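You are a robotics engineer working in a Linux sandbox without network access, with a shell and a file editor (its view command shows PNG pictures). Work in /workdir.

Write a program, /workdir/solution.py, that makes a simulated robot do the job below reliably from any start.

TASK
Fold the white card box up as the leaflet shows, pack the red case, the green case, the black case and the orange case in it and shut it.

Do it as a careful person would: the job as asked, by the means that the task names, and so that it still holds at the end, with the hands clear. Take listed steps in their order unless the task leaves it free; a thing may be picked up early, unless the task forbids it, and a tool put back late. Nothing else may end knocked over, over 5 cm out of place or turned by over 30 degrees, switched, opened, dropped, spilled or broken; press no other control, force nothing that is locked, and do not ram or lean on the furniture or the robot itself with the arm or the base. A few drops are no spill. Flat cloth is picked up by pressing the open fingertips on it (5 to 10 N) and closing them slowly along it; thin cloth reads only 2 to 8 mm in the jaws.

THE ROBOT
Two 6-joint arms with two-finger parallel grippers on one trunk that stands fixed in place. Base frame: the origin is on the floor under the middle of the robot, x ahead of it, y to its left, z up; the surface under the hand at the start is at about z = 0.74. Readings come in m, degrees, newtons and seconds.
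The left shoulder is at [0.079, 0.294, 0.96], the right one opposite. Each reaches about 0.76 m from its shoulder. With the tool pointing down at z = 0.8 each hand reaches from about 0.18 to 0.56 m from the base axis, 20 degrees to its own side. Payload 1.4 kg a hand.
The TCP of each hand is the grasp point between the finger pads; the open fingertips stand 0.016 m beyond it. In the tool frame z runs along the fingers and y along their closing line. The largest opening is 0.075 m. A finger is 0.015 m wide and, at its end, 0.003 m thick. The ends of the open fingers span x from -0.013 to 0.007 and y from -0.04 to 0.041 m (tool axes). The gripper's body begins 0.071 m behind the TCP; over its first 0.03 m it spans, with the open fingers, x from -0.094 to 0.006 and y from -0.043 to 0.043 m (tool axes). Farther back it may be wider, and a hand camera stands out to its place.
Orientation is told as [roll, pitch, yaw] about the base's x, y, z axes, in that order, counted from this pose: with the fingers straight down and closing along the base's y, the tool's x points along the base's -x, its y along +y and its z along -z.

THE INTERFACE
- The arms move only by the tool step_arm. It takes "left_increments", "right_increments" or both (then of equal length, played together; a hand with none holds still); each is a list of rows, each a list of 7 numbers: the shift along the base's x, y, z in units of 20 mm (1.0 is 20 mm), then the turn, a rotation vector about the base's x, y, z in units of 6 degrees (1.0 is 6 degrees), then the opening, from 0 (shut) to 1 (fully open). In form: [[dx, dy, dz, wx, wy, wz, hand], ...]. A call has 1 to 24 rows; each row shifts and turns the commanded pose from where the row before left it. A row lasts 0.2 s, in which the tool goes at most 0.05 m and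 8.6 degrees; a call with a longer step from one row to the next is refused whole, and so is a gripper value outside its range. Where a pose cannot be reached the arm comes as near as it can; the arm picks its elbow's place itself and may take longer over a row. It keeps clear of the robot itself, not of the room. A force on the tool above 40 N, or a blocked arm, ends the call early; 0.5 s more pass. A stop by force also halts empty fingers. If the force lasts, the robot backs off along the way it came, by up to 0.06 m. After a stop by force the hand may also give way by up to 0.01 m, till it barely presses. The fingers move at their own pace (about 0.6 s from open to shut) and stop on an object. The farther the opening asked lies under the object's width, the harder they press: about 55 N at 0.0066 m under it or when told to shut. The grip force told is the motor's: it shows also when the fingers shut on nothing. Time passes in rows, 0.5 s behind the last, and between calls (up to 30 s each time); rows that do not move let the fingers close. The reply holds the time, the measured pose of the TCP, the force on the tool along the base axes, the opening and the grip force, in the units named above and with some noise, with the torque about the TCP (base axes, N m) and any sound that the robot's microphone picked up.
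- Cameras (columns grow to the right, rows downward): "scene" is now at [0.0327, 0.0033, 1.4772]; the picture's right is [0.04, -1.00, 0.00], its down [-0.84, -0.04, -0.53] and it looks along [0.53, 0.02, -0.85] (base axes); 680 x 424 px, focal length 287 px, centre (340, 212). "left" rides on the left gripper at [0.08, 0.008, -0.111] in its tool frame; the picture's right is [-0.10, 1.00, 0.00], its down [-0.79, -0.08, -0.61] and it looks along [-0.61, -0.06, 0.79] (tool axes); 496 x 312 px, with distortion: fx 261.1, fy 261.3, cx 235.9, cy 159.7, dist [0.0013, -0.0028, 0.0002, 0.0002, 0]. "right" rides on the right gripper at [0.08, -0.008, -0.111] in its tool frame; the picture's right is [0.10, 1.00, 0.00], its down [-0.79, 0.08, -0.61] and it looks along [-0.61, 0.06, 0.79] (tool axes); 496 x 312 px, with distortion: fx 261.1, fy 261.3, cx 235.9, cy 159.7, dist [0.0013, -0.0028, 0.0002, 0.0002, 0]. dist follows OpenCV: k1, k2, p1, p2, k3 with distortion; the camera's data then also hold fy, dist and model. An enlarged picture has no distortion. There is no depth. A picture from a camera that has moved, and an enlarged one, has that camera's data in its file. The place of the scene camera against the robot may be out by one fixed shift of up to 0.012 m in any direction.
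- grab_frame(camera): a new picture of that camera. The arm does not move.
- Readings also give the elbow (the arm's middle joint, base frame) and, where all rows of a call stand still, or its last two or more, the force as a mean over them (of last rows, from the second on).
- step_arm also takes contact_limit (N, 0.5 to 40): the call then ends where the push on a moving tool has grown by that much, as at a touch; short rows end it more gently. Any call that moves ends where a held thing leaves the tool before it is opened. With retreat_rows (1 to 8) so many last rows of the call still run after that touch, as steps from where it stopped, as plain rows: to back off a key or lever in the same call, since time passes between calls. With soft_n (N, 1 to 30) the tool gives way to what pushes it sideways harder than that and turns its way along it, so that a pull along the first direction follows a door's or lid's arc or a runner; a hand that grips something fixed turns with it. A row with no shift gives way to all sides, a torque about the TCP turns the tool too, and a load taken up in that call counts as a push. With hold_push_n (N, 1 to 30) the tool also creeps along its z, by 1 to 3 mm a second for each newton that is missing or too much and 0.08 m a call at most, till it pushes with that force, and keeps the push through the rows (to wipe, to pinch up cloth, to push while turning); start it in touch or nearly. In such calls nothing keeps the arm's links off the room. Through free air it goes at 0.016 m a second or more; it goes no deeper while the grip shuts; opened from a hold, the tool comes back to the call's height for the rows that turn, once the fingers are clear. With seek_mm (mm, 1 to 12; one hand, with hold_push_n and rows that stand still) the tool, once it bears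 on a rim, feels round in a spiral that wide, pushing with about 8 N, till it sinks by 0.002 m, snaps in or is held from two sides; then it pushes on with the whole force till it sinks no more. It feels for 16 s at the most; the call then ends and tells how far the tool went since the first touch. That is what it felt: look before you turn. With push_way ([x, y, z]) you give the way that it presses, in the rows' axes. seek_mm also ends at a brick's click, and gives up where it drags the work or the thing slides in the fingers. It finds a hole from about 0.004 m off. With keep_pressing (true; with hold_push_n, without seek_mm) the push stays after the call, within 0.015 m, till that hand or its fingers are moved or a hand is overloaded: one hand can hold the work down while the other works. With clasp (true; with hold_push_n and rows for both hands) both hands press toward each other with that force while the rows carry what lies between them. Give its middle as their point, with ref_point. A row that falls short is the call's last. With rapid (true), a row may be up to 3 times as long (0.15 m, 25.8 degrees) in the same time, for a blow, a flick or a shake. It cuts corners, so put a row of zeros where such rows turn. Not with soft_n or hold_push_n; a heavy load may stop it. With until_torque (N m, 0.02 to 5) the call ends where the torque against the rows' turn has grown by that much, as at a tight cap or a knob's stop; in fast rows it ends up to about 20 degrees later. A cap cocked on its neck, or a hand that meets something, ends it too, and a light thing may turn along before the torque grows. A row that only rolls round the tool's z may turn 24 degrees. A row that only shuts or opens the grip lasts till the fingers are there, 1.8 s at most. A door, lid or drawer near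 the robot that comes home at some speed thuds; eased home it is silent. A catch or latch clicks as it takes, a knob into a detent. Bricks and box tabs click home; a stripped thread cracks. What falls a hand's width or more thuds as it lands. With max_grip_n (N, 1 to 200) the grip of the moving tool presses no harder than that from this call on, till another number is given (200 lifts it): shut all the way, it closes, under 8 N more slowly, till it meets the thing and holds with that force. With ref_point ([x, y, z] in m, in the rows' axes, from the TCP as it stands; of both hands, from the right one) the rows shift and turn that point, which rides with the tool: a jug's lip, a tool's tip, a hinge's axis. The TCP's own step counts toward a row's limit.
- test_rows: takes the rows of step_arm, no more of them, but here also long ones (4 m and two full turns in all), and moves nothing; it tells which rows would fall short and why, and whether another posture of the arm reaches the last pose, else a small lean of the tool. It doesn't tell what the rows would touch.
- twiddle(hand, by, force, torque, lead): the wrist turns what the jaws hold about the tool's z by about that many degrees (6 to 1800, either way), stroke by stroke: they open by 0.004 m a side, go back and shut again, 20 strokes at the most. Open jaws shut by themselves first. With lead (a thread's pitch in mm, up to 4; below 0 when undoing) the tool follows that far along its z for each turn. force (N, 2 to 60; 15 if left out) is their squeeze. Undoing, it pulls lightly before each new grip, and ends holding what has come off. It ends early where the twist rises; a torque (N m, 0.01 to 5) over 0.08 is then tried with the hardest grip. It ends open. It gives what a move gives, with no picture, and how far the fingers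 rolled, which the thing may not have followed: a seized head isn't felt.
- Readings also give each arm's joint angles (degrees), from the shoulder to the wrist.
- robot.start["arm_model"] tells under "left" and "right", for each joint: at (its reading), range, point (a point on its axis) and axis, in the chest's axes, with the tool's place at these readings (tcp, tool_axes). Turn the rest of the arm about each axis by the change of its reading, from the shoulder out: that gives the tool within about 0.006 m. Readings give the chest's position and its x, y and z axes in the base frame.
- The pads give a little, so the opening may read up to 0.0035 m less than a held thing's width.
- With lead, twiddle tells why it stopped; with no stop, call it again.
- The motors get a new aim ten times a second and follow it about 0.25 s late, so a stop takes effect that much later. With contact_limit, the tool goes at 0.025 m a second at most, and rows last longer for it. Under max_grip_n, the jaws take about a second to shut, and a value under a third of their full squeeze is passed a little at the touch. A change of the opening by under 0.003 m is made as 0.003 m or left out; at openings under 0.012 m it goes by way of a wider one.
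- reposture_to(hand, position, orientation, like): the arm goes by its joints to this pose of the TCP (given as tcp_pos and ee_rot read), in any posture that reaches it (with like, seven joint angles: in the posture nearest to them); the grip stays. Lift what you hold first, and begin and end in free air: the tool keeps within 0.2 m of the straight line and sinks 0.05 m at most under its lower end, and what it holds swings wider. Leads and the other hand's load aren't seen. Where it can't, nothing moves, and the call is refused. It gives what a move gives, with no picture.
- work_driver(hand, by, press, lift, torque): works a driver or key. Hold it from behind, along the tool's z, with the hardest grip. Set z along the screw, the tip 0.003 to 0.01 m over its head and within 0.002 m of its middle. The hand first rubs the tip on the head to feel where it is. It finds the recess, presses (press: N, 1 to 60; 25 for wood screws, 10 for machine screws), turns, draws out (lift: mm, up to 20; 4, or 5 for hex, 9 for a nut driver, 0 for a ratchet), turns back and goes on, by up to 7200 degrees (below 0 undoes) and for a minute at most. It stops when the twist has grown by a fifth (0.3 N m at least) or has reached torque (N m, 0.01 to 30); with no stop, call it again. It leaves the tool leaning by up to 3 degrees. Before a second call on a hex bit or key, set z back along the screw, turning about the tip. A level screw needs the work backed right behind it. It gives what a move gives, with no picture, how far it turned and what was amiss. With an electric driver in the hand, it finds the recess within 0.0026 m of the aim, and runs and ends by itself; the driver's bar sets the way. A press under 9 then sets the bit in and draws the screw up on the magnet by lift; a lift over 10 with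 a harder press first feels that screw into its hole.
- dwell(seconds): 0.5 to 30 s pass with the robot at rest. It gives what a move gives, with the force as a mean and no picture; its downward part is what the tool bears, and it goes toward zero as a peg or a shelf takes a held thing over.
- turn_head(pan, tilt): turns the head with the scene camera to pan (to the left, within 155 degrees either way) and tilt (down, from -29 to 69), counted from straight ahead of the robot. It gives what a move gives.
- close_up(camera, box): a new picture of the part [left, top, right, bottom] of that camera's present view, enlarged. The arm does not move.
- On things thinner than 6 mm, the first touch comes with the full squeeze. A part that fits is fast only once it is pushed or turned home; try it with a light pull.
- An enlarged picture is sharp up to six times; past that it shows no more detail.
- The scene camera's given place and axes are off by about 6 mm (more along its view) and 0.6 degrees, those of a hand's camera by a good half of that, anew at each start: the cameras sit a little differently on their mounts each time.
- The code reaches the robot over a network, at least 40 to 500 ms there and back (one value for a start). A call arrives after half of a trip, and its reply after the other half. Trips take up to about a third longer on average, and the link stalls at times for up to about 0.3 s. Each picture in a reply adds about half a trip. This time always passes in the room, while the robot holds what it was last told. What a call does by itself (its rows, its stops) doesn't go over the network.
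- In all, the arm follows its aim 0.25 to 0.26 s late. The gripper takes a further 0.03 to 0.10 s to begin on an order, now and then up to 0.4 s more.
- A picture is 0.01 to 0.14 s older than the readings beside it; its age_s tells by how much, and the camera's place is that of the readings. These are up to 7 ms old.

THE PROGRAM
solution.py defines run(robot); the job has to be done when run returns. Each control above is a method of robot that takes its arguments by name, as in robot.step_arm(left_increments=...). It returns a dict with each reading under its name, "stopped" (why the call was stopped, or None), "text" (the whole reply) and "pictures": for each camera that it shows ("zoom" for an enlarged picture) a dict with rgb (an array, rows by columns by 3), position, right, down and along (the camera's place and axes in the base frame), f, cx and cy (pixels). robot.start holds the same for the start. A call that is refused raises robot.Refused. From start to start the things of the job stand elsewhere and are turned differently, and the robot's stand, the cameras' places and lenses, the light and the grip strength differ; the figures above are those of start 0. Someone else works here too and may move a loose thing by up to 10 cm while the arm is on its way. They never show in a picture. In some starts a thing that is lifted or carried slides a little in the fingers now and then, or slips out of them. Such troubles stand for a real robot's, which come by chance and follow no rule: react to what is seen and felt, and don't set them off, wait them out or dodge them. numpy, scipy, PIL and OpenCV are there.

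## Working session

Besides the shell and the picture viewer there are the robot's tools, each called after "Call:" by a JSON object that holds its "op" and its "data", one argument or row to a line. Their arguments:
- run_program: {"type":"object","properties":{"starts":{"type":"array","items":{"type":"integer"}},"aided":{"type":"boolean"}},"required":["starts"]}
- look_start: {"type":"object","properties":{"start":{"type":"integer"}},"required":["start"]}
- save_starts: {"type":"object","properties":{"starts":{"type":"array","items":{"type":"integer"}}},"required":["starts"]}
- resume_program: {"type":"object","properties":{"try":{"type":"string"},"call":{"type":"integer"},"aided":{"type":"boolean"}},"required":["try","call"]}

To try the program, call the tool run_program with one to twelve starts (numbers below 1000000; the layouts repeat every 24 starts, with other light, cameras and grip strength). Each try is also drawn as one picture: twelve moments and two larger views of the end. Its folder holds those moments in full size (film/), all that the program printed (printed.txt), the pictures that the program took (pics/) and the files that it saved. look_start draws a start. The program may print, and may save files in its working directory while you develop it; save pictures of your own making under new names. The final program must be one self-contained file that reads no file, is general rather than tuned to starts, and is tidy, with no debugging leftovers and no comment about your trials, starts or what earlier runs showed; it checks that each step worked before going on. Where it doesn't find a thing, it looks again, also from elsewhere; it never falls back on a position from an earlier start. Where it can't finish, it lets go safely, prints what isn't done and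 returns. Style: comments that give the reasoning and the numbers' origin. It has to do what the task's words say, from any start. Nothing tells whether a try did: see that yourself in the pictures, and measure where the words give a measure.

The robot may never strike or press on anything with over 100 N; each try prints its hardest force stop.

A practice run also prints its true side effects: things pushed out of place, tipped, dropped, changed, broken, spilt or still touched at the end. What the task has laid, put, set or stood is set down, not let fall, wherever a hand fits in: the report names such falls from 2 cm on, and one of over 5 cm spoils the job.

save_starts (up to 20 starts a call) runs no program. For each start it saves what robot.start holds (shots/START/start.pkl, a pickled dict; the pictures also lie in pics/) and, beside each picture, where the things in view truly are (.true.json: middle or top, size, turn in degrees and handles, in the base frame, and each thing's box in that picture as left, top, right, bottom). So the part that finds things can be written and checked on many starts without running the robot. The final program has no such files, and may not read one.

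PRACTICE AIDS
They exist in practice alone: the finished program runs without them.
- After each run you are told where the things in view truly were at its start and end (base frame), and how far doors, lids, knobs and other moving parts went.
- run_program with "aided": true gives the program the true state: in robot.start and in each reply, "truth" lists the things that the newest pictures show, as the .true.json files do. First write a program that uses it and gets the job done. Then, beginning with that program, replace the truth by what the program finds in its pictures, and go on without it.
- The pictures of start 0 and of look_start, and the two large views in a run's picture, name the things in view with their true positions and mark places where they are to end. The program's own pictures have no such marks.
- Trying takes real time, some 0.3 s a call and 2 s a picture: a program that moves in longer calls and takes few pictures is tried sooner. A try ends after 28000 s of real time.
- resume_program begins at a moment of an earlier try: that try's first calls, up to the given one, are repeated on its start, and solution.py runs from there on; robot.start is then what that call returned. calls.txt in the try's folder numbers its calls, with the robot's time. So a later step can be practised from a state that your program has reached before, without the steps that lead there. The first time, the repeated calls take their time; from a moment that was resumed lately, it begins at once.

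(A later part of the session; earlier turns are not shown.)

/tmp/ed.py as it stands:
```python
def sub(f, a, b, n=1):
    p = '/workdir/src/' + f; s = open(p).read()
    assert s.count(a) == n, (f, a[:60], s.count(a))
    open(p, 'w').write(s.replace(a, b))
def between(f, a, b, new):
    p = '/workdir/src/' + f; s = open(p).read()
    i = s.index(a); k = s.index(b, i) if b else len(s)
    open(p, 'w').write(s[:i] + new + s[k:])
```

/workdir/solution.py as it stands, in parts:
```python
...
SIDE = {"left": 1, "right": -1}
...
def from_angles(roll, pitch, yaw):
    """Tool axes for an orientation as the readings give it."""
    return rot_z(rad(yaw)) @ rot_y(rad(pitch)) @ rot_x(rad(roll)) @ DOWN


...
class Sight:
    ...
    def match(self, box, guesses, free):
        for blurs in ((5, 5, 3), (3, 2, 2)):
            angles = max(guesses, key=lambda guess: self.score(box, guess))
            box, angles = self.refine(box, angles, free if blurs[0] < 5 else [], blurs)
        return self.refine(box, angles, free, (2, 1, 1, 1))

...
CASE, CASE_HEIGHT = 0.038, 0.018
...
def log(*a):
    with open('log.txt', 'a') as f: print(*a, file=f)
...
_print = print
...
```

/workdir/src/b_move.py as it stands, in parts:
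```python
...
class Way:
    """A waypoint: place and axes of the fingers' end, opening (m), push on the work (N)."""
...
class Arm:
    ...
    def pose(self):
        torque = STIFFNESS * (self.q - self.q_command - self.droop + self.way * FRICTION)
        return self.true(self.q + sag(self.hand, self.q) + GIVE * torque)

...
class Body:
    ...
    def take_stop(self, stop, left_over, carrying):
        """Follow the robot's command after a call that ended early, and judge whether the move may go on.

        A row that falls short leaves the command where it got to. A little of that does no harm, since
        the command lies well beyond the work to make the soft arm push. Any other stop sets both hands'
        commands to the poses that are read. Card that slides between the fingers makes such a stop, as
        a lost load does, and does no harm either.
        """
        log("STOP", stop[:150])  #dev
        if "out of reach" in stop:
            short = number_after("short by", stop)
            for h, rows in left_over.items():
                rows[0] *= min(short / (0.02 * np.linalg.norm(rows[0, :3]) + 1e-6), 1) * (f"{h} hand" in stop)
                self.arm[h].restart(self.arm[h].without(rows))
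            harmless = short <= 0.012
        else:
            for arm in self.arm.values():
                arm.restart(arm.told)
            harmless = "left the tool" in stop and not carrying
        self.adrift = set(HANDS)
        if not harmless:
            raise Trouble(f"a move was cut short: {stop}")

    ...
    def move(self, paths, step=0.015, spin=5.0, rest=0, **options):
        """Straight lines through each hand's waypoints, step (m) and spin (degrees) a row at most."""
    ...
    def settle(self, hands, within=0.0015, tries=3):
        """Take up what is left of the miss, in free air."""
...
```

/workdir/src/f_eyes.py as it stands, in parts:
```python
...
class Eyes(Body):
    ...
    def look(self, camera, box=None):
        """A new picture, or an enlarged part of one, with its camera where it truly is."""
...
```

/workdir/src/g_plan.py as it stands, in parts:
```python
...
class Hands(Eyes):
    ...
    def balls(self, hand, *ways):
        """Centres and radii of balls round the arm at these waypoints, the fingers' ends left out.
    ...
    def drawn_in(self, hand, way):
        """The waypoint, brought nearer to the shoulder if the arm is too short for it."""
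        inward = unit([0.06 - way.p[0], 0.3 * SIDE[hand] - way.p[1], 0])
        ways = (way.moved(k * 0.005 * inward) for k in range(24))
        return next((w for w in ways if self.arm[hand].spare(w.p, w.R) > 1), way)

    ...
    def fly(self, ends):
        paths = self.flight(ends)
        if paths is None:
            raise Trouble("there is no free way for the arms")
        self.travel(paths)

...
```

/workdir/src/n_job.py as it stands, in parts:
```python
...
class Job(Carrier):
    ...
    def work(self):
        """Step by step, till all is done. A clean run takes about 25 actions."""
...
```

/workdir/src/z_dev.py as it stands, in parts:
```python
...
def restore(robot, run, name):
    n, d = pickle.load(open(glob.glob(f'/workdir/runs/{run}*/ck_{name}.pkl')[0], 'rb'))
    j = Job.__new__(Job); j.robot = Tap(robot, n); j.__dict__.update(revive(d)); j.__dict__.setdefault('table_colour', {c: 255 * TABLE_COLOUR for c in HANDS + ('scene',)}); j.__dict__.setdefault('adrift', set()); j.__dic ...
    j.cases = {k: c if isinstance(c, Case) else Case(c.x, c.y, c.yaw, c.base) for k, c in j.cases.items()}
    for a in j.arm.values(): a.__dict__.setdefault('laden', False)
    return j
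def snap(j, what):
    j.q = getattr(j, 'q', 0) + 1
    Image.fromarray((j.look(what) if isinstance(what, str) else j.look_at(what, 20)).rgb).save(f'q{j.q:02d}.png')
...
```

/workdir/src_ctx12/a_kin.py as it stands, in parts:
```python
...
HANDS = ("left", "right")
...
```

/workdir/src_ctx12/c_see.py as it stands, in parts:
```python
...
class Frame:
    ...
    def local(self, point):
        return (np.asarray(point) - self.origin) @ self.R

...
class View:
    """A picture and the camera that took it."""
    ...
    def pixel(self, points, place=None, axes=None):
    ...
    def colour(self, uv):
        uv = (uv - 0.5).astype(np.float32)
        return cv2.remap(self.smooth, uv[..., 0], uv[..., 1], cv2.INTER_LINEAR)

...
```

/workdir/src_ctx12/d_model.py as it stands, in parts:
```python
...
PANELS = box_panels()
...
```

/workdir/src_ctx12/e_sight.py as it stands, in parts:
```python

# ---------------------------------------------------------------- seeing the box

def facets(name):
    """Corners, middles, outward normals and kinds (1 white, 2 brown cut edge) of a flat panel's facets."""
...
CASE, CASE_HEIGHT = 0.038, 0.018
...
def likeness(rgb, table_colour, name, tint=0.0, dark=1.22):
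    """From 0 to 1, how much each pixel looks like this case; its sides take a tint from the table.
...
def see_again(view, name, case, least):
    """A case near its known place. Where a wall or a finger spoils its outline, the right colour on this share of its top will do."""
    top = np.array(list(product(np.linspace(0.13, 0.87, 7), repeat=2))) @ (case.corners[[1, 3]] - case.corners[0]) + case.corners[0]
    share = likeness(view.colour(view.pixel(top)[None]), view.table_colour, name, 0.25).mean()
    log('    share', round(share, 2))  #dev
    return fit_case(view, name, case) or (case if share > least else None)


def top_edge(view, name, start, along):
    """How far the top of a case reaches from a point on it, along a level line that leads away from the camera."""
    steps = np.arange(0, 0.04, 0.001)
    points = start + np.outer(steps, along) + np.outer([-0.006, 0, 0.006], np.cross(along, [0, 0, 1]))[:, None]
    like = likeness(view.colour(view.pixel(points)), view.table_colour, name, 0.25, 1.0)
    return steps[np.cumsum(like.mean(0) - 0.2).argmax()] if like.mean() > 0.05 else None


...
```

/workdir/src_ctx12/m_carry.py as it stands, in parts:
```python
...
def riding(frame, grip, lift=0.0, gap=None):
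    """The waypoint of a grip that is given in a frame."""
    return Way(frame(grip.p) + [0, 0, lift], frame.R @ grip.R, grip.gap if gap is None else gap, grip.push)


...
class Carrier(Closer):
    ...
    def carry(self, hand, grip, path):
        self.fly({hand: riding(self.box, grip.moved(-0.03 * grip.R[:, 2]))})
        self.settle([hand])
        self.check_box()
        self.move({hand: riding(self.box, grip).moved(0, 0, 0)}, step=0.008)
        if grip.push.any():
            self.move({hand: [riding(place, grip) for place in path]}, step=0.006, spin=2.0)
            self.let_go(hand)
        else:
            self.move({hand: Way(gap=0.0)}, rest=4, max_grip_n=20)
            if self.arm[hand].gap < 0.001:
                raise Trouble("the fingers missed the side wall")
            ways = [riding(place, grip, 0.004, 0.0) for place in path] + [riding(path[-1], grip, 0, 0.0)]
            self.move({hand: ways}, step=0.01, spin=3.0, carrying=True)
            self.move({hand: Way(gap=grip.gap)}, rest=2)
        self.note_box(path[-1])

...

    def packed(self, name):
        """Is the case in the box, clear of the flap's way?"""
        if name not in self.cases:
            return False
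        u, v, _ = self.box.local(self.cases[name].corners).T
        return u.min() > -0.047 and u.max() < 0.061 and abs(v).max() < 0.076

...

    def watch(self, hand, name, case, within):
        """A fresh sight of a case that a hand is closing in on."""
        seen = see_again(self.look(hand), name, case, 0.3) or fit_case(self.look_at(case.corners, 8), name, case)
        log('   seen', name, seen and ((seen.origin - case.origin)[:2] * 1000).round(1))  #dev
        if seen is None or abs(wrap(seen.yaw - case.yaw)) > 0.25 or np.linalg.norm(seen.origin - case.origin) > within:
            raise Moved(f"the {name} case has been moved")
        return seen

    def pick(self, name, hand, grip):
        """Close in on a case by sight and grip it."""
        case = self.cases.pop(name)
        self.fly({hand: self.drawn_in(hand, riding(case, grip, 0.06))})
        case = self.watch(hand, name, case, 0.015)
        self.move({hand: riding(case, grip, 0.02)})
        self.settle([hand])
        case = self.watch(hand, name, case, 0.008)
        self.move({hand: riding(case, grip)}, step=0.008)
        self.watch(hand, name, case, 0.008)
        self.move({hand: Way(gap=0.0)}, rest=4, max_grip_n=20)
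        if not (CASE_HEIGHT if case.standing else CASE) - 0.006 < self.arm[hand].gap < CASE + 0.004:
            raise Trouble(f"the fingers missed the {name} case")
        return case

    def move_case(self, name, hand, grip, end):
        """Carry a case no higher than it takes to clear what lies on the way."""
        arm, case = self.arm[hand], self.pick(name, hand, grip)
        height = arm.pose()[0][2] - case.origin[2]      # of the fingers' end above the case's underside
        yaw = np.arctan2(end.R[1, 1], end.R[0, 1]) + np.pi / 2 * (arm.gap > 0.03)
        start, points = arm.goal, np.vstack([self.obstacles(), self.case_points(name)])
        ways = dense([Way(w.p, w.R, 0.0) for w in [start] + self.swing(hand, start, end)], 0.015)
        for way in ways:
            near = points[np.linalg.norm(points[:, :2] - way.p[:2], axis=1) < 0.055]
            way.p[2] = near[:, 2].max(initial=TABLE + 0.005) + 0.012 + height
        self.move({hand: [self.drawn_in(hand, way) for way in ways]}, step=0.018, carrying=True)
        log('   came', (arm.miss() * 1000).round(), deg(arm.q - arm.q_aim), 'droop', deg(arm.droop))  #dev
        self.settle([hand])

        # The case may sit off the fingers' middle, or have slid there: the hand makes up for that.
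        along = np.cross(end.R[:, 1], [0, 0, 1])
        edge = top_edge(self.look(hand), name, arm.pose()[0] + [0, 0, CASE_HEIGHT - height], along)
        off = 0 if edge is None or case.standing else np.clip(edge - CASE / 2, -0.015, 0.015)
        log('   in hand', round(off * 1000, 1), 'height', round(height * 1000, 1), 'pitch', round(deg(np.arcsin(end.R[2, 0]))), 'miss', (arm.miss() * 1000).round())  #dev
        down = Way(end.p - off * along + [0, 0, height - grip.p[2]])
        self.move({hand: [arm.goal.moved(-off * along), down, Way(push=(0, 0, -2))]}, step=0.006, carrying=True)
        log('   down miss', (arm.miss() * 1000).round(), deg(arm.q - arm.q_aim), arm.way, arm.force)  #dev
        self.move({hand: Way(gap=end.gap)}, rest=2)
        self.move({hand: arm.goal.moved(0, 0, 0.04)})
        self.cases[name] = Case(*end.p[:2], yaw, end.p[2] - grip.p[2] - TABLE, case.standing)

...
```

View /workdir/pics/m.png

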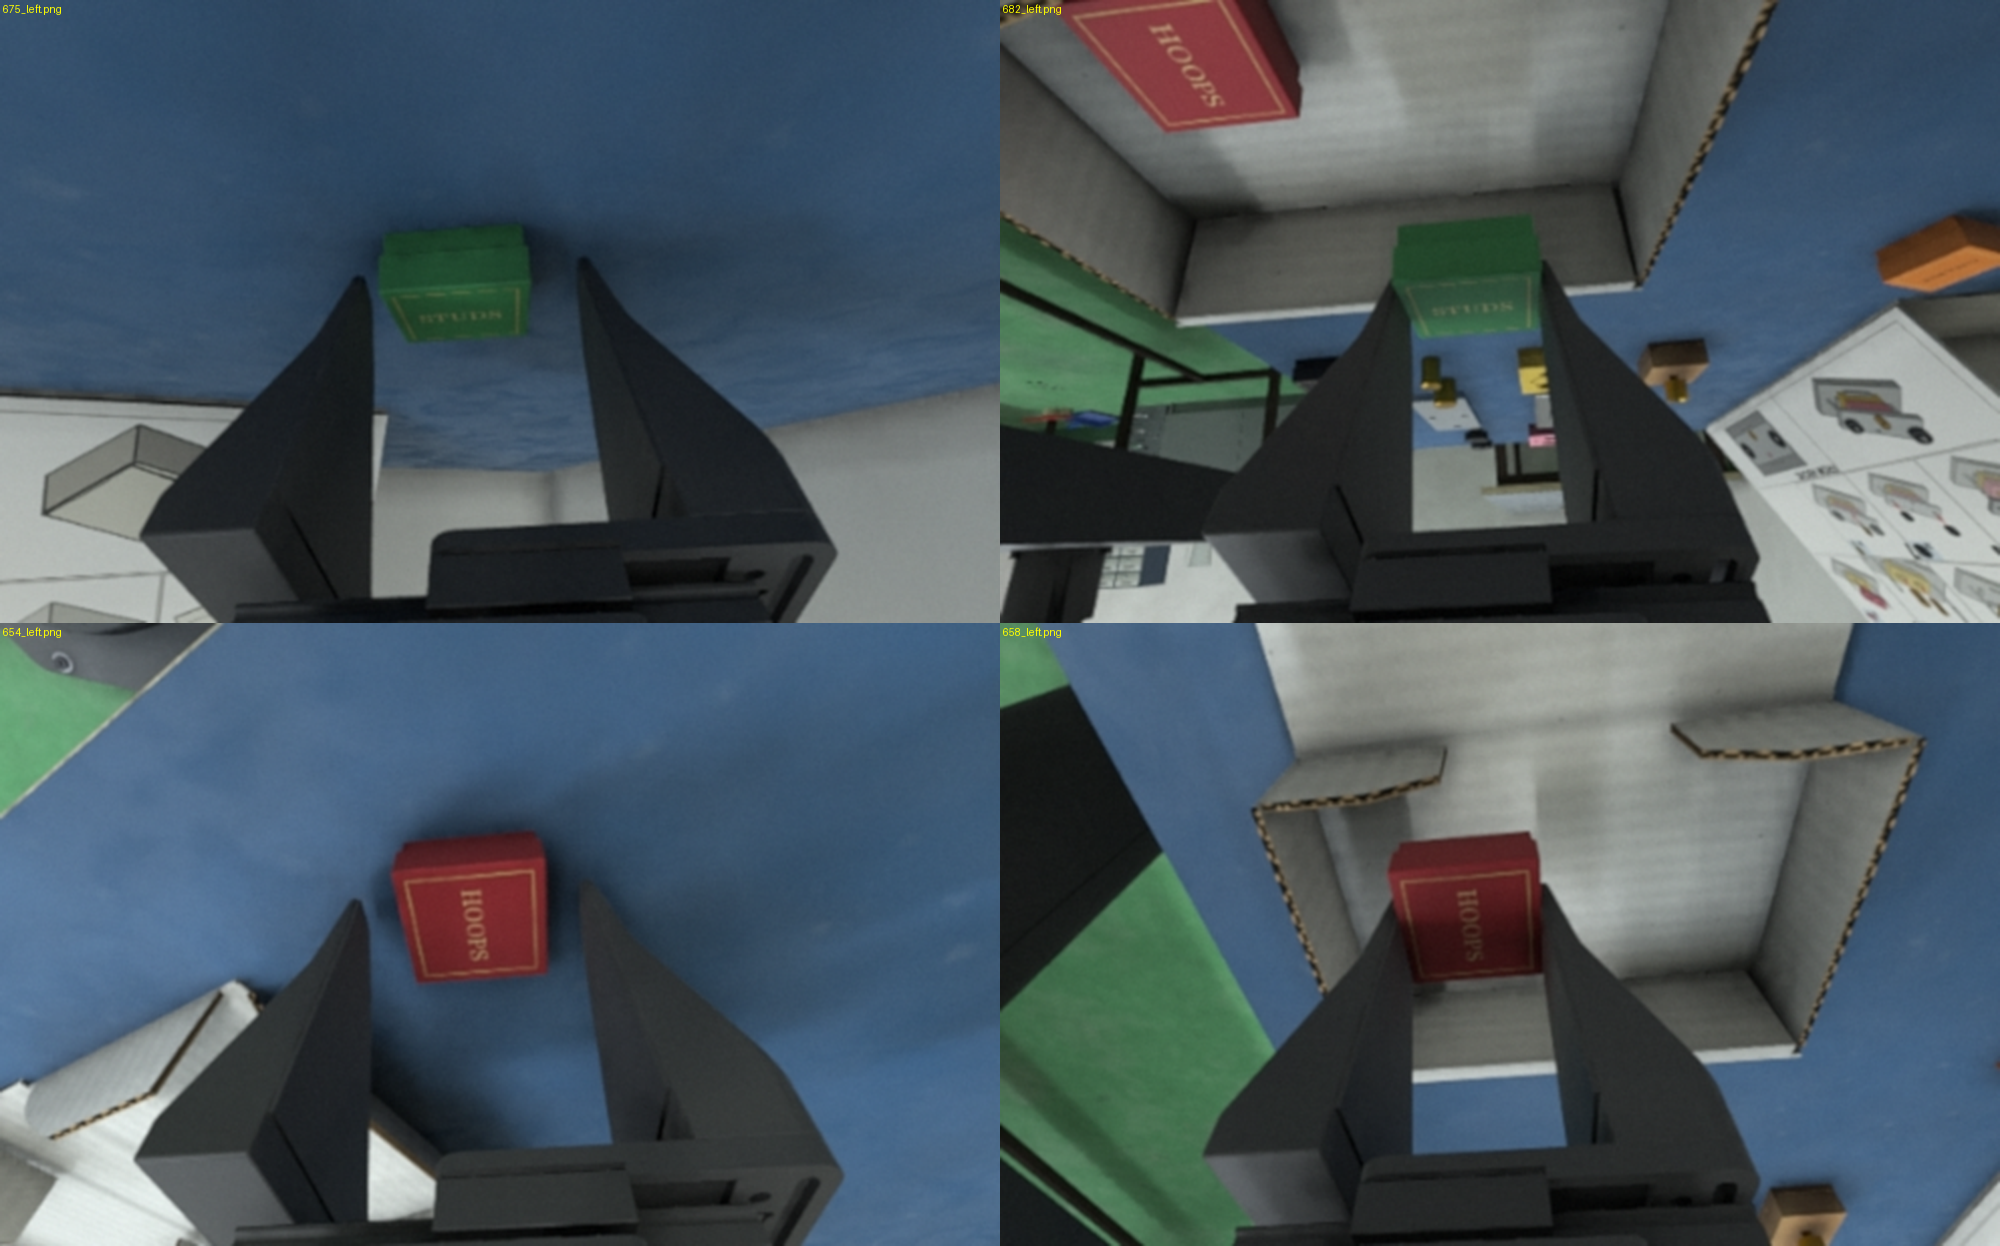

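```bash
cd /workdir && sed -n '/^class View/,/^def blueness/p' src/c_see.py; cat runs/110_start15/pics/682_left.json | head -c 600; cat > dev/t_slide.py <<'EOF'
import sys, json, glob, re
sys.path.insert(0, '/workdir')
import solution as S
from solution import *
def load(f):
    d = json.load(open(f[:-4] + '.json')); d['rgb'] = np.array(Image.open(f).convert('RGB')); return View(d)
def patch(v, hand, pitch, height):
    s = SIDE[hand]
    v.place = np.array([.08, .008 * s, -.127]); v.axes = np.array([[-.1 * s, 1, 0], [-.79, -.08 * s, -.61], [-.61, -.06 * s, .79]]).T
    R = from_angles(0, pitch, 0); v.place = R @ v.place; v.axes = R @ v.axes
    along = np.cross(R[:, 1], [0, 0, 1])
    pts = np.array([0, 0, CASE_HEIGHT - height]) + np.outer(np.arange(-34, 35), along / 1000) + np.outer(np.arange(-18, 19), R[:, 1] / 1000)[:, None]
    return v.colour(v.pixel(pts)).astype(np.float32)
ims = []
for run in sys.argv[1:]:
    L = [l for l in open(f'/workdir/runs/{run}/log.txt') if re.match(r' +(seen|draw|in hand)', l)]
    P = sorted(glob.glob(f'/workdir/runs/{run}/pics/*_left.png') + glob.glob(f'/workdir/runs/{run}/pics/*_right.png'), key=lambda f: int(f.split('/')[-1].split('_')[0]))[-len(L):]
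    out = []
    for i, l in enumerate(L):
        if 'in hand' in l:
            w = l.split(); hand = 'left' if 'left' in P[i] else 'right'
            a, b = (patch(load(P[k]), hand, float(w[6]), float(w[4]) / 1000) for k in (i - 1, i))
            m = cv2.matchTemplate(b, a[7:-7, 17:-17], cv2.TM_CCOEFF_NORMED); _, sc, _, (x, y) = cv2.minMaxLoc(m)
            out.append(f"{L[i-1].split()[1][:3]} {float(w[2]):.0f}>{x - 17}({sc:.1f})"); ims.append(np.vstack([a, b]))
    S._print(run, *out)
ims += [0 * ims[0]] * (-len(ims) % 12)
Image.fromarray(np.vstack([np.hstack(ims[i:i + 12]) for i in range(0, len(ims), 12)]).astype(np.uint8)).resize((12 * 69 * 3 // 2, len(ims) // 12 * 74 * 3 // 2)).save('/workdir/pics/m.png')
EOF
python3 dev/t_slide.py 110_start{2,4,5,8,11,12,13,14,15} 100_start{0,1,3,7,9}
```

```text
class View:
    """A picture and the camera that took it."""

    def __init__(self, picture):
        self.rgb = picture["rgb"]
        self.smooth = cv2.GaussianBlur(self.rgb.astype(np.float32), (0, 0), 0.7)
        self.place = np.array(picture["position"], float)
        u, _, v = np.linalg.svd(np.array([picture["right"], picture["down"], picture["along"]]).T)
        self.axes = u @ v
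        self.f = np.array([picture["f"], picture.get("fy", picture["f"])])
        self.centre = np.array([picture["cx"], picture["cy"]])
        self.dist = picture.get("dist")

    def pixel(self, points, place=None, axes=None):
        d = (np.asarray(points) - (self.place if place is None else place)) @ (self.axes if axes is None else axes)
        depth = np.maximum(d[..., 2], 1e-3)
        x, y = d[..., 0] / depth, d[..., 1] / depth
        if self.dist is not None:
            k1, k2, p1, p2, k3 = self.dist
            r = np.minimum(x * x + y * y, 2.0)
            g = 1 + r * (k1 + r * (k2 + r * k3))
            x, y = x * g + 2 * p1 * x * y + p2 * (r + 2 * x * x), y * g + p1 * (r + 2 * y * y) + 2 * p2 * x * y
        return np.stack([x, y], -1) * self.f + self.centre

    def ground(self, points, z):
        """Where the rays through these points meet a level plane."""
        rays = np.asarray(points) - self.place
        return self.place + rays * ((z - self.place[2]) / rays[..., 2:])

    def inside(self, uv, border=4):
        return ((uv > border) & (uv < np.array(self.rgb.shape[1::-1]) - border)).all(-1)

    def colour(self, uv):
        uv = (uv - 0.5).astype(np.float32)
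        return cv2.remap(self.smooth, uv[..., 0], uv[..., 1], cv2.INTER_LINEAR)

    def top_view(self, x, y, z):
        """The picture laid on a level grid; what lies outside it is black."""
        X, Y = np.meshgrid(x, y, indexing="ij")
        return self.colour(self.pixel(np.stack([X, Y, np.full_like(X, z)], -1)))

    def rim(self, points, normals, reach):
        """Seek the step from card to table across each rim point: found?, pixel, pixel normal."""
        uv = self.pixel(points)
        along = self.pixel(points + 0.001 * np.cross(normals, [0, 0, 1.0])) - uv
        n = along[:, ::-1] * [1, -1]
        n /= np.linalg.norm(n, axis=1)[:, None] + 1e-9
        n *= np.sign((n * (self.pixel(points + 0.001 * normals) - uv)).sum(1))[:, None]
        t = np.arange(-reach - 3, reach + 3.01, 0.5)
        profile = self.colour(uv[:, None] + n[:, None] * t[None, :, None])
        drop = np.zeros(profile.shape[:2])
        drop[:, 2:-2] = profile[:, :-4, 0] - profile[:, 4:, 0]
        valid = drop * (blueness(np.roll(profile, -6, 1)) > 0.12)
        valid[:, :6] = valid[:, -6:] = 0
        k, i = np.clip(valid.argmax(1), 1, len(t) - 2), np.arange(len(uv))
        a, b, c = drop[i, k - 1], drop[i, k], drop[i, k + 1]
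        peak = t[k] + 0.5 * np.clip(0.5 * (a - c) / np.minimum(a - 2 * b + c, -1e-6), -1, 1)
        return self.inside(uv) & (valid[i, k] > 12), uv + n * peak[:, None], n


def blueness(rgb):
{"position": [0.4626, 0.1268, 0.8757], "right": [0.9818, -0.1536, 0.1117], "down": [-0.1628, -0.3765, 0.9121], "along": [-0.098, -0.9136, -0.3945], "f": 261.1, "cx": 235.9, "cy": 159.7, "fy": 261.3, "dist": [0.0013, -0.0028, 0.0002, 0.0002, 0], "model": "radial", "age_s": 0.038}110_start2 red -10>-3(0.7) red -6>3(0.8) gre -7>11(0.6) gre -13>17(0.1) bla -2>0(0.8) ora -6>0(0.7)
110_start4 red -6>1(0.8) gre -2>3(0.8) red -6>1(0.8) gre -4>2(0.9) bla -3>3(0.6) ora -4>-10(0.6)
110_start5 red -2>0(0.9) gre 1>5(0.9) red -4>1(0.9) gre -1>-8(0.6) bla 0>3(0.9) ora -3>0(0.7)
110_start8 bla -3>3(0.8) ora -2>1(0.8) red -2>4(0.7) gre -2>2(0.8) red -1>0(0.7) gre -2>3(0.7) bla -4>5(0.6) ora -3>2(0.8)
110_start11 bla -4>2(0.8) red -2>0(0.8) gre -3>0(0.9) red -3>1(0.7) gre -3>1(0.8) bla -3>2(0.8) ora 0>2(0.9)
110_start12 bla -8>8(1.0) ora -4>0(0.9) gre -4>1(0.9) red -2>0(0.7) gre -3>3(0.8) bla -3>2(0.6) ora -6>-10(0.8)
110_start13 red -5>2(0.9) gre -5>11(0.9) red -2>4(0.8) gre -3>1(0.8) bla 0>3(0.8) ora -3>-5(0.7)
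110_start14 bla -5>2(0.9) ora -1>3(0.9) red 0>2(0.8) gre -2>0(0.9) bla -11>-4(0.7) bla 4>0(0.7) ora -1>1(0.9)
110_start15 bla -3>1(0.8) red -3>0(0.6) gre -10>-5(-0.1)Traceback (most recent call last):
  File "/workdir/dev/t_slide.py", line 22, in <module>
    a, b = (patch(load(P[k]), hand, float(w[6]), float(w[4]) / 1000) for k in (i - 1, i))
    ^^^^
  File "/workdir/dev/t_slide.py", line 22, in <genexpr>
    a, b = (patch(load(P[k]), hand, float(w[6]), float(w[4]) / 1000) for k in (i - 1, i))
                                    ~~~~~^^^^^^
ValueError: could not convert string to float: 'miss'
```

View /workdir/pics/m.png

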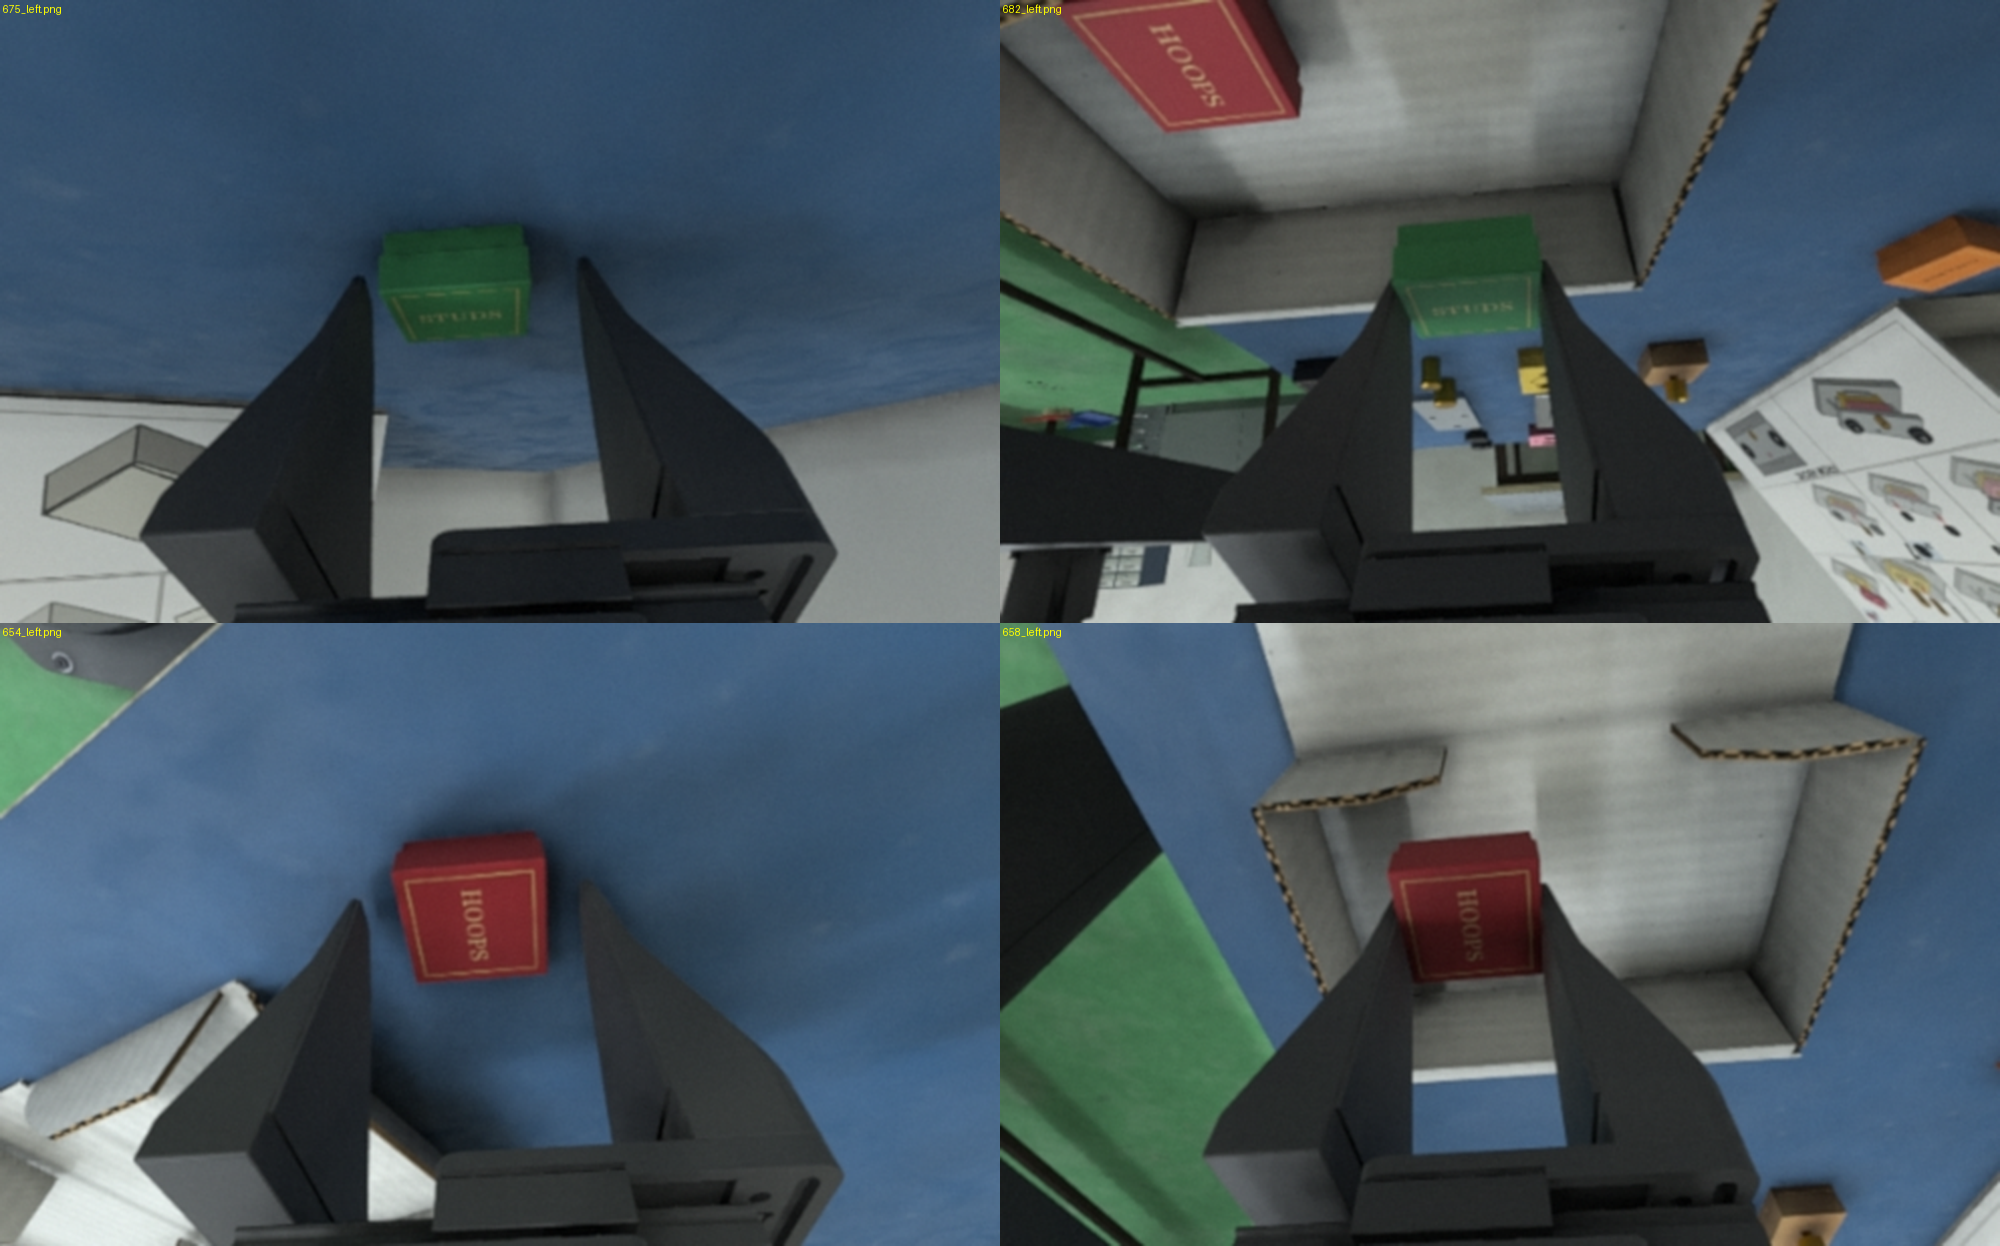

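```bash
cd /workdir && python3 - <<'EOF'
import sys
sys.path.insert(0,'/workdir/dev')
from ed import *
between('e_sight.py', 'def top_edge(', '\n\n# ------', '''def off_middle(view, name, middle, along):
    """How far a case's top lies from where its middle should be, along a level line that leads away from the camera.

    The far edge tells. Blurred, it looks 3 +- 1.5 mm lower than it is, which counts the more the flatter the view.
    """
    steps, ray = np.arange(0, 0.04, 0.001), middle - view.place
    points = middle - [0, 0, 0.003] + np.outer(steps, along) + np.outer([-0.006, 0, 0.006], np.cross(along, [0, 0, 1]))[:, None]
    like = likeness(view.colour(view.pixel(points)), view.table_colour, name, 0.25, 1.0)
    off, doubt = steps[np.cumsum(like.mean(0) - 0.2).argmax()] - CASE / 2, 0.0015 * abs(ray @ along / ray[2])
    return np.sign(off) * np.clip(abs(off) - doubt, 0, 0.012) if like.mean() > 0.05 else 0.0
''')
sub('m_carry.py', '''        edge = top_edge(self.look(hand), name, arm.pose()[0] + [0, 0, CASE_HEIGHT - height], along)
        off = 0 if edge is None or case.standing else np.clip(edge - CASE / 2, -0.015, 0.015)
''', '''        off = 0 if case.standing else off_middle(self.look(hand), name, arm.pose()[0] + [0, 0, CASE_HEIGHT - height], along)
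''')
sub('m_carry.py', '''    def watch(self, hand, name, case, within):
        """A fresh sight of a case that a hand is closing in on."""
        seen = see_again(self.look(hand), name, case, 0.3) or''', '''    def watch(self, hand, name, case, within, share):
        """A fresh sight of a case that a hand is closing in on."""
        seen = see_again(self.look(hand), name, case, share) or''')
between('m_carry.py', '        case = self.cases.pop(name)\n        self.fly({hand: self.drawn_in', '        self.move({hand: Way(gap=0.0)}, rest=4, max_grip_n=20)\n        if not (CASE_H', '''        share = -1 if self.in_box(self.cases[name]) else 0.3   # from close by, a wall may hide all of it
        case = self.cases.pop(name)
        self.fly({hand: self.drawn_in(hand, riding(case, grip, 0.06))})
        case = self.watch(hand, name, case, 0.015, max(share, 0.1))
        self.move({hand: riding(case, grip, 0.02)})
        self.settle([hand])
        case = self.watch(hand, name, case, 0.008, share)
        self.move({hand: riding(case, grip)}, step=0.008)
        self.watch(hand, name, case, 0.008, share)
''')
sub('m_carry.py', '''    def packed(self, name):''', '''    def in_box(self, case):
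        return (abs(self.box.local(case.origin)[:2]) < PANELS["floor"][3][:, :2].max(0)).all()

    def packed(self, name):''')
EOF
R=110_start13 ./ll.sh 12 17 | grep -v "check" | cut -c1-150 | awk 'NR<4 || /STOP|!!|^P|peek|^ s|plan/ {print p2; print p1; print; p1=p2=""; next} {p2=p1; p1=$0}' | grep -v '^$'; cat src/k_wall.py
```

```text
P12 call 377 t 566 cpu 41: ['front wall'] 0
  plan 0.0291 right {'flip': -1, 'lean': 0}
     fw r [14. 40.] miss [-3.  1.  1.] push [-1.5 -6. ] gap 44.5
        peek 6 fw=90 wt=72 iw=4 ls=75 lfe=124 rs=73 rfe=127
     fw r [11. 38.] miss [-5.  5. -1.] push [-1.5 -6. ] gap 44.5
        peek 7 fw=88 wt=75 iw=6 ls=79 lfe=121 rs=88 rfe=89
     fw r [-2. 42.] miss [-2.  3.  0.] push [-2. -6.] gap 32.6
        peek 8 fw=91 wt=78 iw=7 ls=83 lfe=129 rs=88 rfe=95
     fw r [ 1. 45.] miss [-1.  0. 43.] push [ 0. -4.] gap 33.0
        peek 9 fw=91 wt=86 iw=9 ls=92 lfe=132 rs=89 rfe=95
     fw r [ 4. 37.] miss [-8.  3. -3.] push [-2. -5.] gap 40.5
        peek 10 fw=84 wt=84 iw=7 ls=88 lfe=89 rs=88 rfe=89
     fw r [-3. 38.] miss [-4.  1. -4.] push [-2. -6.] gap 33.3
        peek 11 fw=89 wt=87 iw=9 ls=89 lfe=95 rs=89 rfe=95
     fw r [-0.  6.] miss [-2.  3.  3.] push [ 0. -4.] gap 34.0
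        peek 12 fw=90 wt=98 iw=51 ls=90 lfe=90 rs=90 rfe=90
     fw r [-11.   6.] miss [-7.  4.  3.] push [ 0. -2.] gap 8.5
        peek 13 fw=90 wt=71 iw=110 ls=88 lfe=90 rs=88 rfe=90
STOP stopped in row 8 (left hand): the arm was blocked; the commanded pose is now the measured one
!! Trying again: a move was cut short: stopped in row 8 (left hand): the arm was blocked; the commanded pose is now the measured one
   realigned left [1. 0. 4.] [ 0.23  0.06  0.8  -0.71  0.29  0.38]
   realigned right [-1. -3. -1.] [ 0.23 -0.28  0.14  0.09  0.22  0.34]
 s14 (0.3694, 0.0181, 89.6) [ 1.4  0.1 -0.4] [0. 0.] fw=88 wt=92 iw=93 ls=89 lfe=93 lbe=92 rs=89 rfe=93 rbe=91
P13 call 439 t 688 cpu 46: ['tabs'] 0
   press 10 [-35.   3.  48.] False
        peek 14 fw=81 wt=52 iw=70 ls=86 lfe=88 rs=86
   press 16 [-52.   8.  22.] False
        peek 15 fw=89 wt=75 iw=96 lid=1 ls=88 lfe=90 rs=88
   press 21 [-51.   9.  22.] False
        peek 16 fw=89 wt=74 iw=96 lid=1 ls=88 lfe=90 rs=88
   press 25 [-51.  10.  22.] False
        peek 17 fw=89 wt=74 iw=97 lid=1 ls=88 lfe=90 rs=88
   press 28 [-52.  10.  22.] False
        peek 18 fw=89 wt=72 iw=100 lid=1 ls=88 lfe=90 rs=88
   press 31 [-57.  13.  17.] False
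        peek 19 fw=90 wt=71 iw=109 bw=-1 ls=88 lfe=90 rs=88 rfe=90
 s15 (0.3592, -0.0036, 101.7) [ 1.2 -0.6 -0.3] [0. 0.] fw=90 wt=90 iw=90 ls=90 lfe=90 lbe=72 rs=90 rfe=90 rbe=90
 s16 (0.3593, -0.0036, 101.7) [ 1.3 -0.6 -0.3] [0. 0.] fw=90 wt=90 iw=90 ls=90 lfe=90 lbe=92 rs=90 rfe=90 rbe=90
P14 call 462 t 719 cpu 49: ['tabs'] 1
   << 467 step_arm heard: click, click
   press 10 [-42.   2.  50.] True
        peek 20 fw=90 wt=81 iw=98 ls=89 lfe=90 rs=89
 s17 (0.3593, -0.0035, 101.7) [ 1.3 -0.5 -0.3] [0. 0.] fw=90 wt=90 iw=90 ls=90 lfe=90 lbe=92 rs=90 rfe=90 rbe=90
P15 call 474 t 742 cpu 50: ['right wing'] 0
  plan 0.0227 left {'flip': 1, 'lean': 12}
     rw l [31. 17.] miss [ 0. -2.  2.] push [-13.3  -0.9] gap 44.9
     rw l [-29.   5.] miss [-7.  2.  2.] push [-2.9 -8.8] gap 43.9
STOP stopped in row 19 (left hand): the arm was blocked; the commanded pose is now the measured one
!! Trying again: a move was cut short: stopped in row 19 (left hand): the arm was blocked; the commanded pose is now the measured one
   realigned left [ 1. -1.  2.] [-0.02  0.04  0.38 -0.51 -0.01  0.12]
   realigned right [-1.  0. -0.] [ 0.17 -0.17 -0.01 -0.01  0.17  0.09]
 s18 (0.3592, -0.0034, 101.8) [ 1.2 -0.4 -0.2] [0. 0.] fw=90 wt=90 iw=90 ls=90 lfe=90 lbe=92 rs=90 rfe=90 rbe=90 rw=93
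P16 call 534 t 820 cpu 53: ['left wing'] 0
       left hand would fall short: row 22, 24 (row 22: the arm would meet the other arm; short by 0.021 m and 4.0 degrees; another posture of the arm 
       left hand would fall short: row 22, 24 (row 22: the arm would meet the other arm; short by 0.021 m and 4.0 degrees; another posture of the arm 
  plan 0.0184 right {'flip': 1, 'lean': 24}
  carry right (0.3800, -0.0100, 102.0) 13
 s19 (0.3803, -0.0113, 101.9) [ 1.3 -0.3 -0.1] [0. 0.] fw=90 wt=90 iw=90 ls=90 lfe=90 lbe=91 rs=90 rfe=90 rbe=90 rw=94
P17 call 551 t 848 cpu 56: ['left wing'] 0


# ---------------------------------------------------------------- the front wall

class Roller(Ears):
    """The front wall is kinked at its top, rolled over the ears, and pressed till its tabs click."""

    def kink(self, plan):
        """Stand the wall up, pinch it just above its top crease, and lay it back with that part kept upright."""
        crease, hand = plan.tool, plan.tool.hand

        def held(wall, tilt, gap=0.0, push=(0, 0)):
            return crease.at(0.046 * np.cos(rad(wall)) + gap / 2, 0.046 * np.sin(rad(wall)) + CARD / 2, push, tilt, gap)

        self.take_hold(plan)
        start = self.loosen(crease)
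        depth = min(crease.length * np.sin(rad(start)), 0.016)
        self.reach_edge(crease, start, depth)
        self.move({hand: [crease.edge(angle, max(depth, deeper), crease.lift * np.interp(angle, [10, 60], [1.8, 0.3]))
                          for angle, deeper in zip(np.linspace(start, 78, 6), np.linspace(depth, 0.012, 6))]}, step=0.004)
        self.trace(crease); self.peek('front wall')  #dev
        self.move({hand: [held(78, 9, 0.02, (-1, 0)), held(78, 9, 0.02, (-1, 0)), held(78, 9)]}, step=0.006, max_grip_n=30, rest=3)
        self.trace(crease); self.peek('front wall')  #dev
        if self.arm[hand].gap < 0.001:
            raise Trouble("the fingers missed the front wall")
        self.move({hand: [held(55, -5), held(30, -12), held(8, -17, 0, (0, -2))]}, step=0.004, spin=3.0, rest=1)
        self.trace(crease); self.peek('front wall')  #dev
        self.move({hand: [held(20, -10), held(33, 0)]}, step=0.004, spin=3.0)
        self.move({hand: held(33, 0, 0.03)}, rest=2)
        self.move({hand: self.arm[hand].goal.moved(0, 0, 0.06)})
        self.let_go(other(hand))

    def plan_roll(self, name):
        spots, force, _ = fold_recipe(name)
        points, tools = self.obstacles(family(name) + family("left side") + family("right side")), []
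        for hand, flip, (lean, along) in product(HANDS, (1, -1), ((0, 0), (0, 0.02), (0, -0.02), (12, 0), (-12, 0))):
            roll = Roll(self.box, name, hand, flip, lean, along)
            work = roll.ways(Roll.OVER)[::2]
            margin = min(self.room(hand, work + roll.ways(Roll.HOME)[-1:], points), 0.012)
            for options in self.helps(roll) if margin > 0 else ():
                margin = min(margin, max((option[0] for option in options), default=0))
            if margin > 0:
                tools.append((margin * (1 - abs(lean) / 60 - 2 * abs(along)), roll, work))
        return self.team_up(tools, lambda hand: self.holds(hand, spots, force))

    def roll(self, plan):
        """The outer finger stands the wall up, then the inner one rolls its upper part down over the ears."""
        roll, hand, helper = plan.tool, plan.tool.hand, other(plan.tool.hand)
        *sides, top = self.helps(roll)
        self.take_hold(plan)
        self.move({hand: roll.ways(Roll.OVER)}, step=0.005)
        self.trace(roll); self.peek('front wall')  #dev
        self.angles.update(Roll.HALF_WAY)
        self.let_go(helper)
        for _ in range(3):
            for options in sides:
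                away, pressing = self.reach(options)[1]
                self.move({helper: pressing}, step=0.005, rest=1)
                self.move({helper: away}, step=0.006)
            self.trace(roll); self.peek('front wall')  #dev
            self.park([helper])
            self.move({hand: roll.ways(Roll.UPRIGHT)}, step=0.003, max_grip_n=200)
            self.trace(roll); self.peek('front wall')  #dev
            self.move({hand: roll.ways(Roll.HOME)}, step=0.004)
            self.trace(roll); self.peek('front wall')  #dev
            if roll.finger(self.arm[hand])[1] < 0.015:
                break
            # An ear has been dragged under the inner wall; easing off lets the next presses free it.
            self.move({hand: roll.ways(Roll.EASED)}, step=0.005)
        else:
            raise Trouble("the inner wall doesn't go down")
        self.clicked = False
        self.move({hand: roll.ways(Roll.PINCH)}, rest=4, step=0.005)
        self.trace(roll); self.peek('front wall')  #dev
        self.angles.update(LOCKED)
        # The wall is 9 mm thick: the grip eases to about 10 N so that the inner wall can sink.
        self.move({hand: Way(gap=0.0075, push=(0, 0, -2))}, rest=2)
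        self.press_tabs(top)
        self.move({hand: Way(gap=0.03)}, rest=3)
        self.let_go(helper)
        self.move({hand: Way(gap=GAP)}, rest=1)

    def press_tabs(self, options):
        """Press on the wall's top, harder and harder, till the tabs click: that takes up to about 25 N."""
        hand, (_, way) = self.reach(options)
        self.settle([hand])
        self.move({hand: way.moved(0, 0, 0)}, step=0.005)
        for force in (10, 16, 21, 25, 28, 31):
            self.move({hand: Way(push=force * unit(way.push))}, rest=2)
            log('   press', force, (self.box.local(self.arm[hand].pose()[0]) * 1000).round(), self.clicked); self.peek('front wall')  #dev
            if self.clicked:
                break
        return hand

    def seat_tabs(self):
        """A wall that stays up but hasn't clicked is pressed once more, from the front."""
        self.let_go(self.press_tabs(self.presses(self.paddles)))

    def helps(self, roll):
        """Options (score, hand, waypoints) for the other hand's three presses: on each side, then on the wall's top."""
        for name in SIDES:
            yield list(self.side_presses(other(roll.hand), name, self.balls(roll.hand, *roll.ways(Roll.OVER[-1:] + Roll.EASED))))
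        yield list(self.top_presses(other(roll.hand), self.balls(roll.hand, *roll.ways(Roll.PINCH))))

    def side_presses(self, hand, name, there):
        """A side wall is pushed upright for a moment, so that its ear slips under the wall's top."""
        points = self.obstacles([name], Roll.HALF_WAY)
        for flip, lean, along in product((1, -1), range(-30, 31, 10), (0, 0.015, 0.03)):
            crease = Crease(self.box, name, hand, flip, lean, -np.sign(PANELS[name][1][1]) * along)
            ways = [crease.at(0.026, 0.028, (0, 0), 5, 0.04), crease.at(0.001, 0.028, (-2.2, 0), 0, 0.03)]
            margin = min(self.room(hand, ways, points), 0.008)
            if margin > 0:
                yield 0.012 + min(margin, apart(self.balls(hand, *ways), there)) - 0.05 * along - 2e-5 * abs(lean), hand, ways

    def top_presses(self, hand, there):
        """Shut fingers lean over the floor, with their sloping edge across the wall's top, as level as it may be."""
        for v, yaw, pitch, roll in product((-0.07, -0.055, -0.04, 0.04, 0.055, 0.07), range(-30, 31, 15), (20, 28, 36), range(-20, 21, 10)):
            R = self.box.R @ from_angles(roll, pitch, yaw)
            way = Way(self.box(-0.055, v, 0.048) - R @ [-0.014, 0, -0.008], R, 0.0, (0, 0, -20))
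            margin = min(self.room(hand, [way.moved(0, 0, 0)]), 0.01)
            if margin > 0:
                margin += min(apart(self.balls(hand, way.moved(0, 0, 0)), there), 0.015)
                yield margin - 1e-4 * abs(roll) - 3e-4 * (36 - pitch) - 0.05 * abs(v), hand, [way.moved(0, 0, 0.012), way]

    def paddles(self, hand):
        """Holds with the end of the shut fingers' sloping edge on the top of the front wall."""
        for v, yaw, pitch, roll in product((-0.05, -0.025, 0, 0.025, 0.05), range(150, 211, 15), (28, 36), (-15, 0, 15)):
            R = self.box.R @ from_angles(roll, pitch, yaw)
            way = Way(self.box(-0.051, v, 0.046) - R @ [-0.006, 0, 0], R, 0.0, self.box.R @ [3.5, 0, -24])
            yield min(self.room(hand, [way]) - 0.002, self.on_table(way.p)), 1e-4 * (abs(roll) + 0.3 * abs(yaw - 180)) + 0.2 * abs(v), way


class Roll(Crease):
    """The fingers astride the front wall."""

    # r and z (mm) of the inner fingertip, the hand's tilt, opening (mm), push outward and upward
    OVER = [(72, 50, 20, 44, 0, 0), (53, 53, 20, 44, -0.5, 0), (33, 61, 20, 44, -1.4, 0), (12, 65, 20, 44, -2, -1.2),
            (-9, 61, 20, 44, -2, -3), (-24, 54, 20, 43, -1.5, -6)]
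    UPRIGHT = [(-31, 51, 15, 33, -2, -6)]
    EASED = [(-27, 55, 20, 42, -2, -5)]
    HOME = [(-30, 36, 8, 31, -0.5, -7.5), (-27, 25, 0, 30, 1, -6.5), (-31, 13, 0, 33, 0.5, -6), (-31, 3, 0, 33, 0, -4)]
    PINCH = [(-4, 3, 0, 0, 0, -2)]
    HALF_WAY = {"front wall": 78, "wall top": 66, "inner wall": 19}   # the wall's angles at the end of OVER

    def ways(self, table):
        return [self.at((r + gap * np.cos(rad(tilt))) / 1000, (z - gap * np.sin(rad(tilt))) / 1000, push, tilt, gap / 1000)
                for r, z, tilt, gap, *push in table]
```

```bash
cd /workdir && python3 - <<'EOF'
import sys
sys.path.insert(0,'/workdir/dev')
from ed import *
sub('b_move.py', 'log("STOP", stop[:150])  #dev', 'log("STOP", stop[:150]); stop_info(self, stop)  #dev')
open('/workdir/src/z_dev.py','a').write('''def stop_info(j, stop):
    a, b = (j.balls(h, Way(*j.arm[h].pose(), j.arm[h].gap)) for h in HANDS)
    d = np.linalg.norm(a[0][0][:, None] - b[0][0], axis=2) - a[1][:, None] - b[1]
    log('   near', [(*map(int, np.unravel_index(k, d.shape)), round(d.flat[k] * 1000)) for k in np.argsort(d.ravel())[:3]], [(j.box.local(j.arm[h].pose()[0]) * 1000).round() for h in HANDS])
    if 'blocked' in stop or 'force' in stop:
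        snap(j, np.vstack([a[0][0][:10], b[0][0][:10]])); snap(j, 'left'); snap(j, 'right')
''')
EOF
cat > src/x1.py <<'EOF'
def run(robot):
    global PEEK, STOP
    STOP = lambda j, steps: steps[0] == 'left wing' or j.tries[steps[0]] > 2
    j = restore(robot, '110_start13', 12)
    try: j.work()
    except Stop: pass
PEEK = ('front wall', 'back wall')
EOF
./mk.sh x1; head -8 runs/110_start13/log.txt | cut -c1-100 | tail -1; grep -A2 "^cal" runs/110_start13/log.txt | cut -c1-120
```

```text
  rim 169
cal [1.65 1.99 2.94 1.24 1.33 2.44 2.27 3.55 6.43 2.3  2.43 2.33] {'left': 3, 'right': 3}
   [-0.12  0.69 -0.22 -0.2   0.73 -5.12] [-2.21 -5.58  2.89] [-0.28 -1.76  2.76]
   [-0.8  -0.16  0.36 -1.59 -2.32 -0.75] [-4.43 -3.03  1.89] [-0.78 -2.31  5.83]
```

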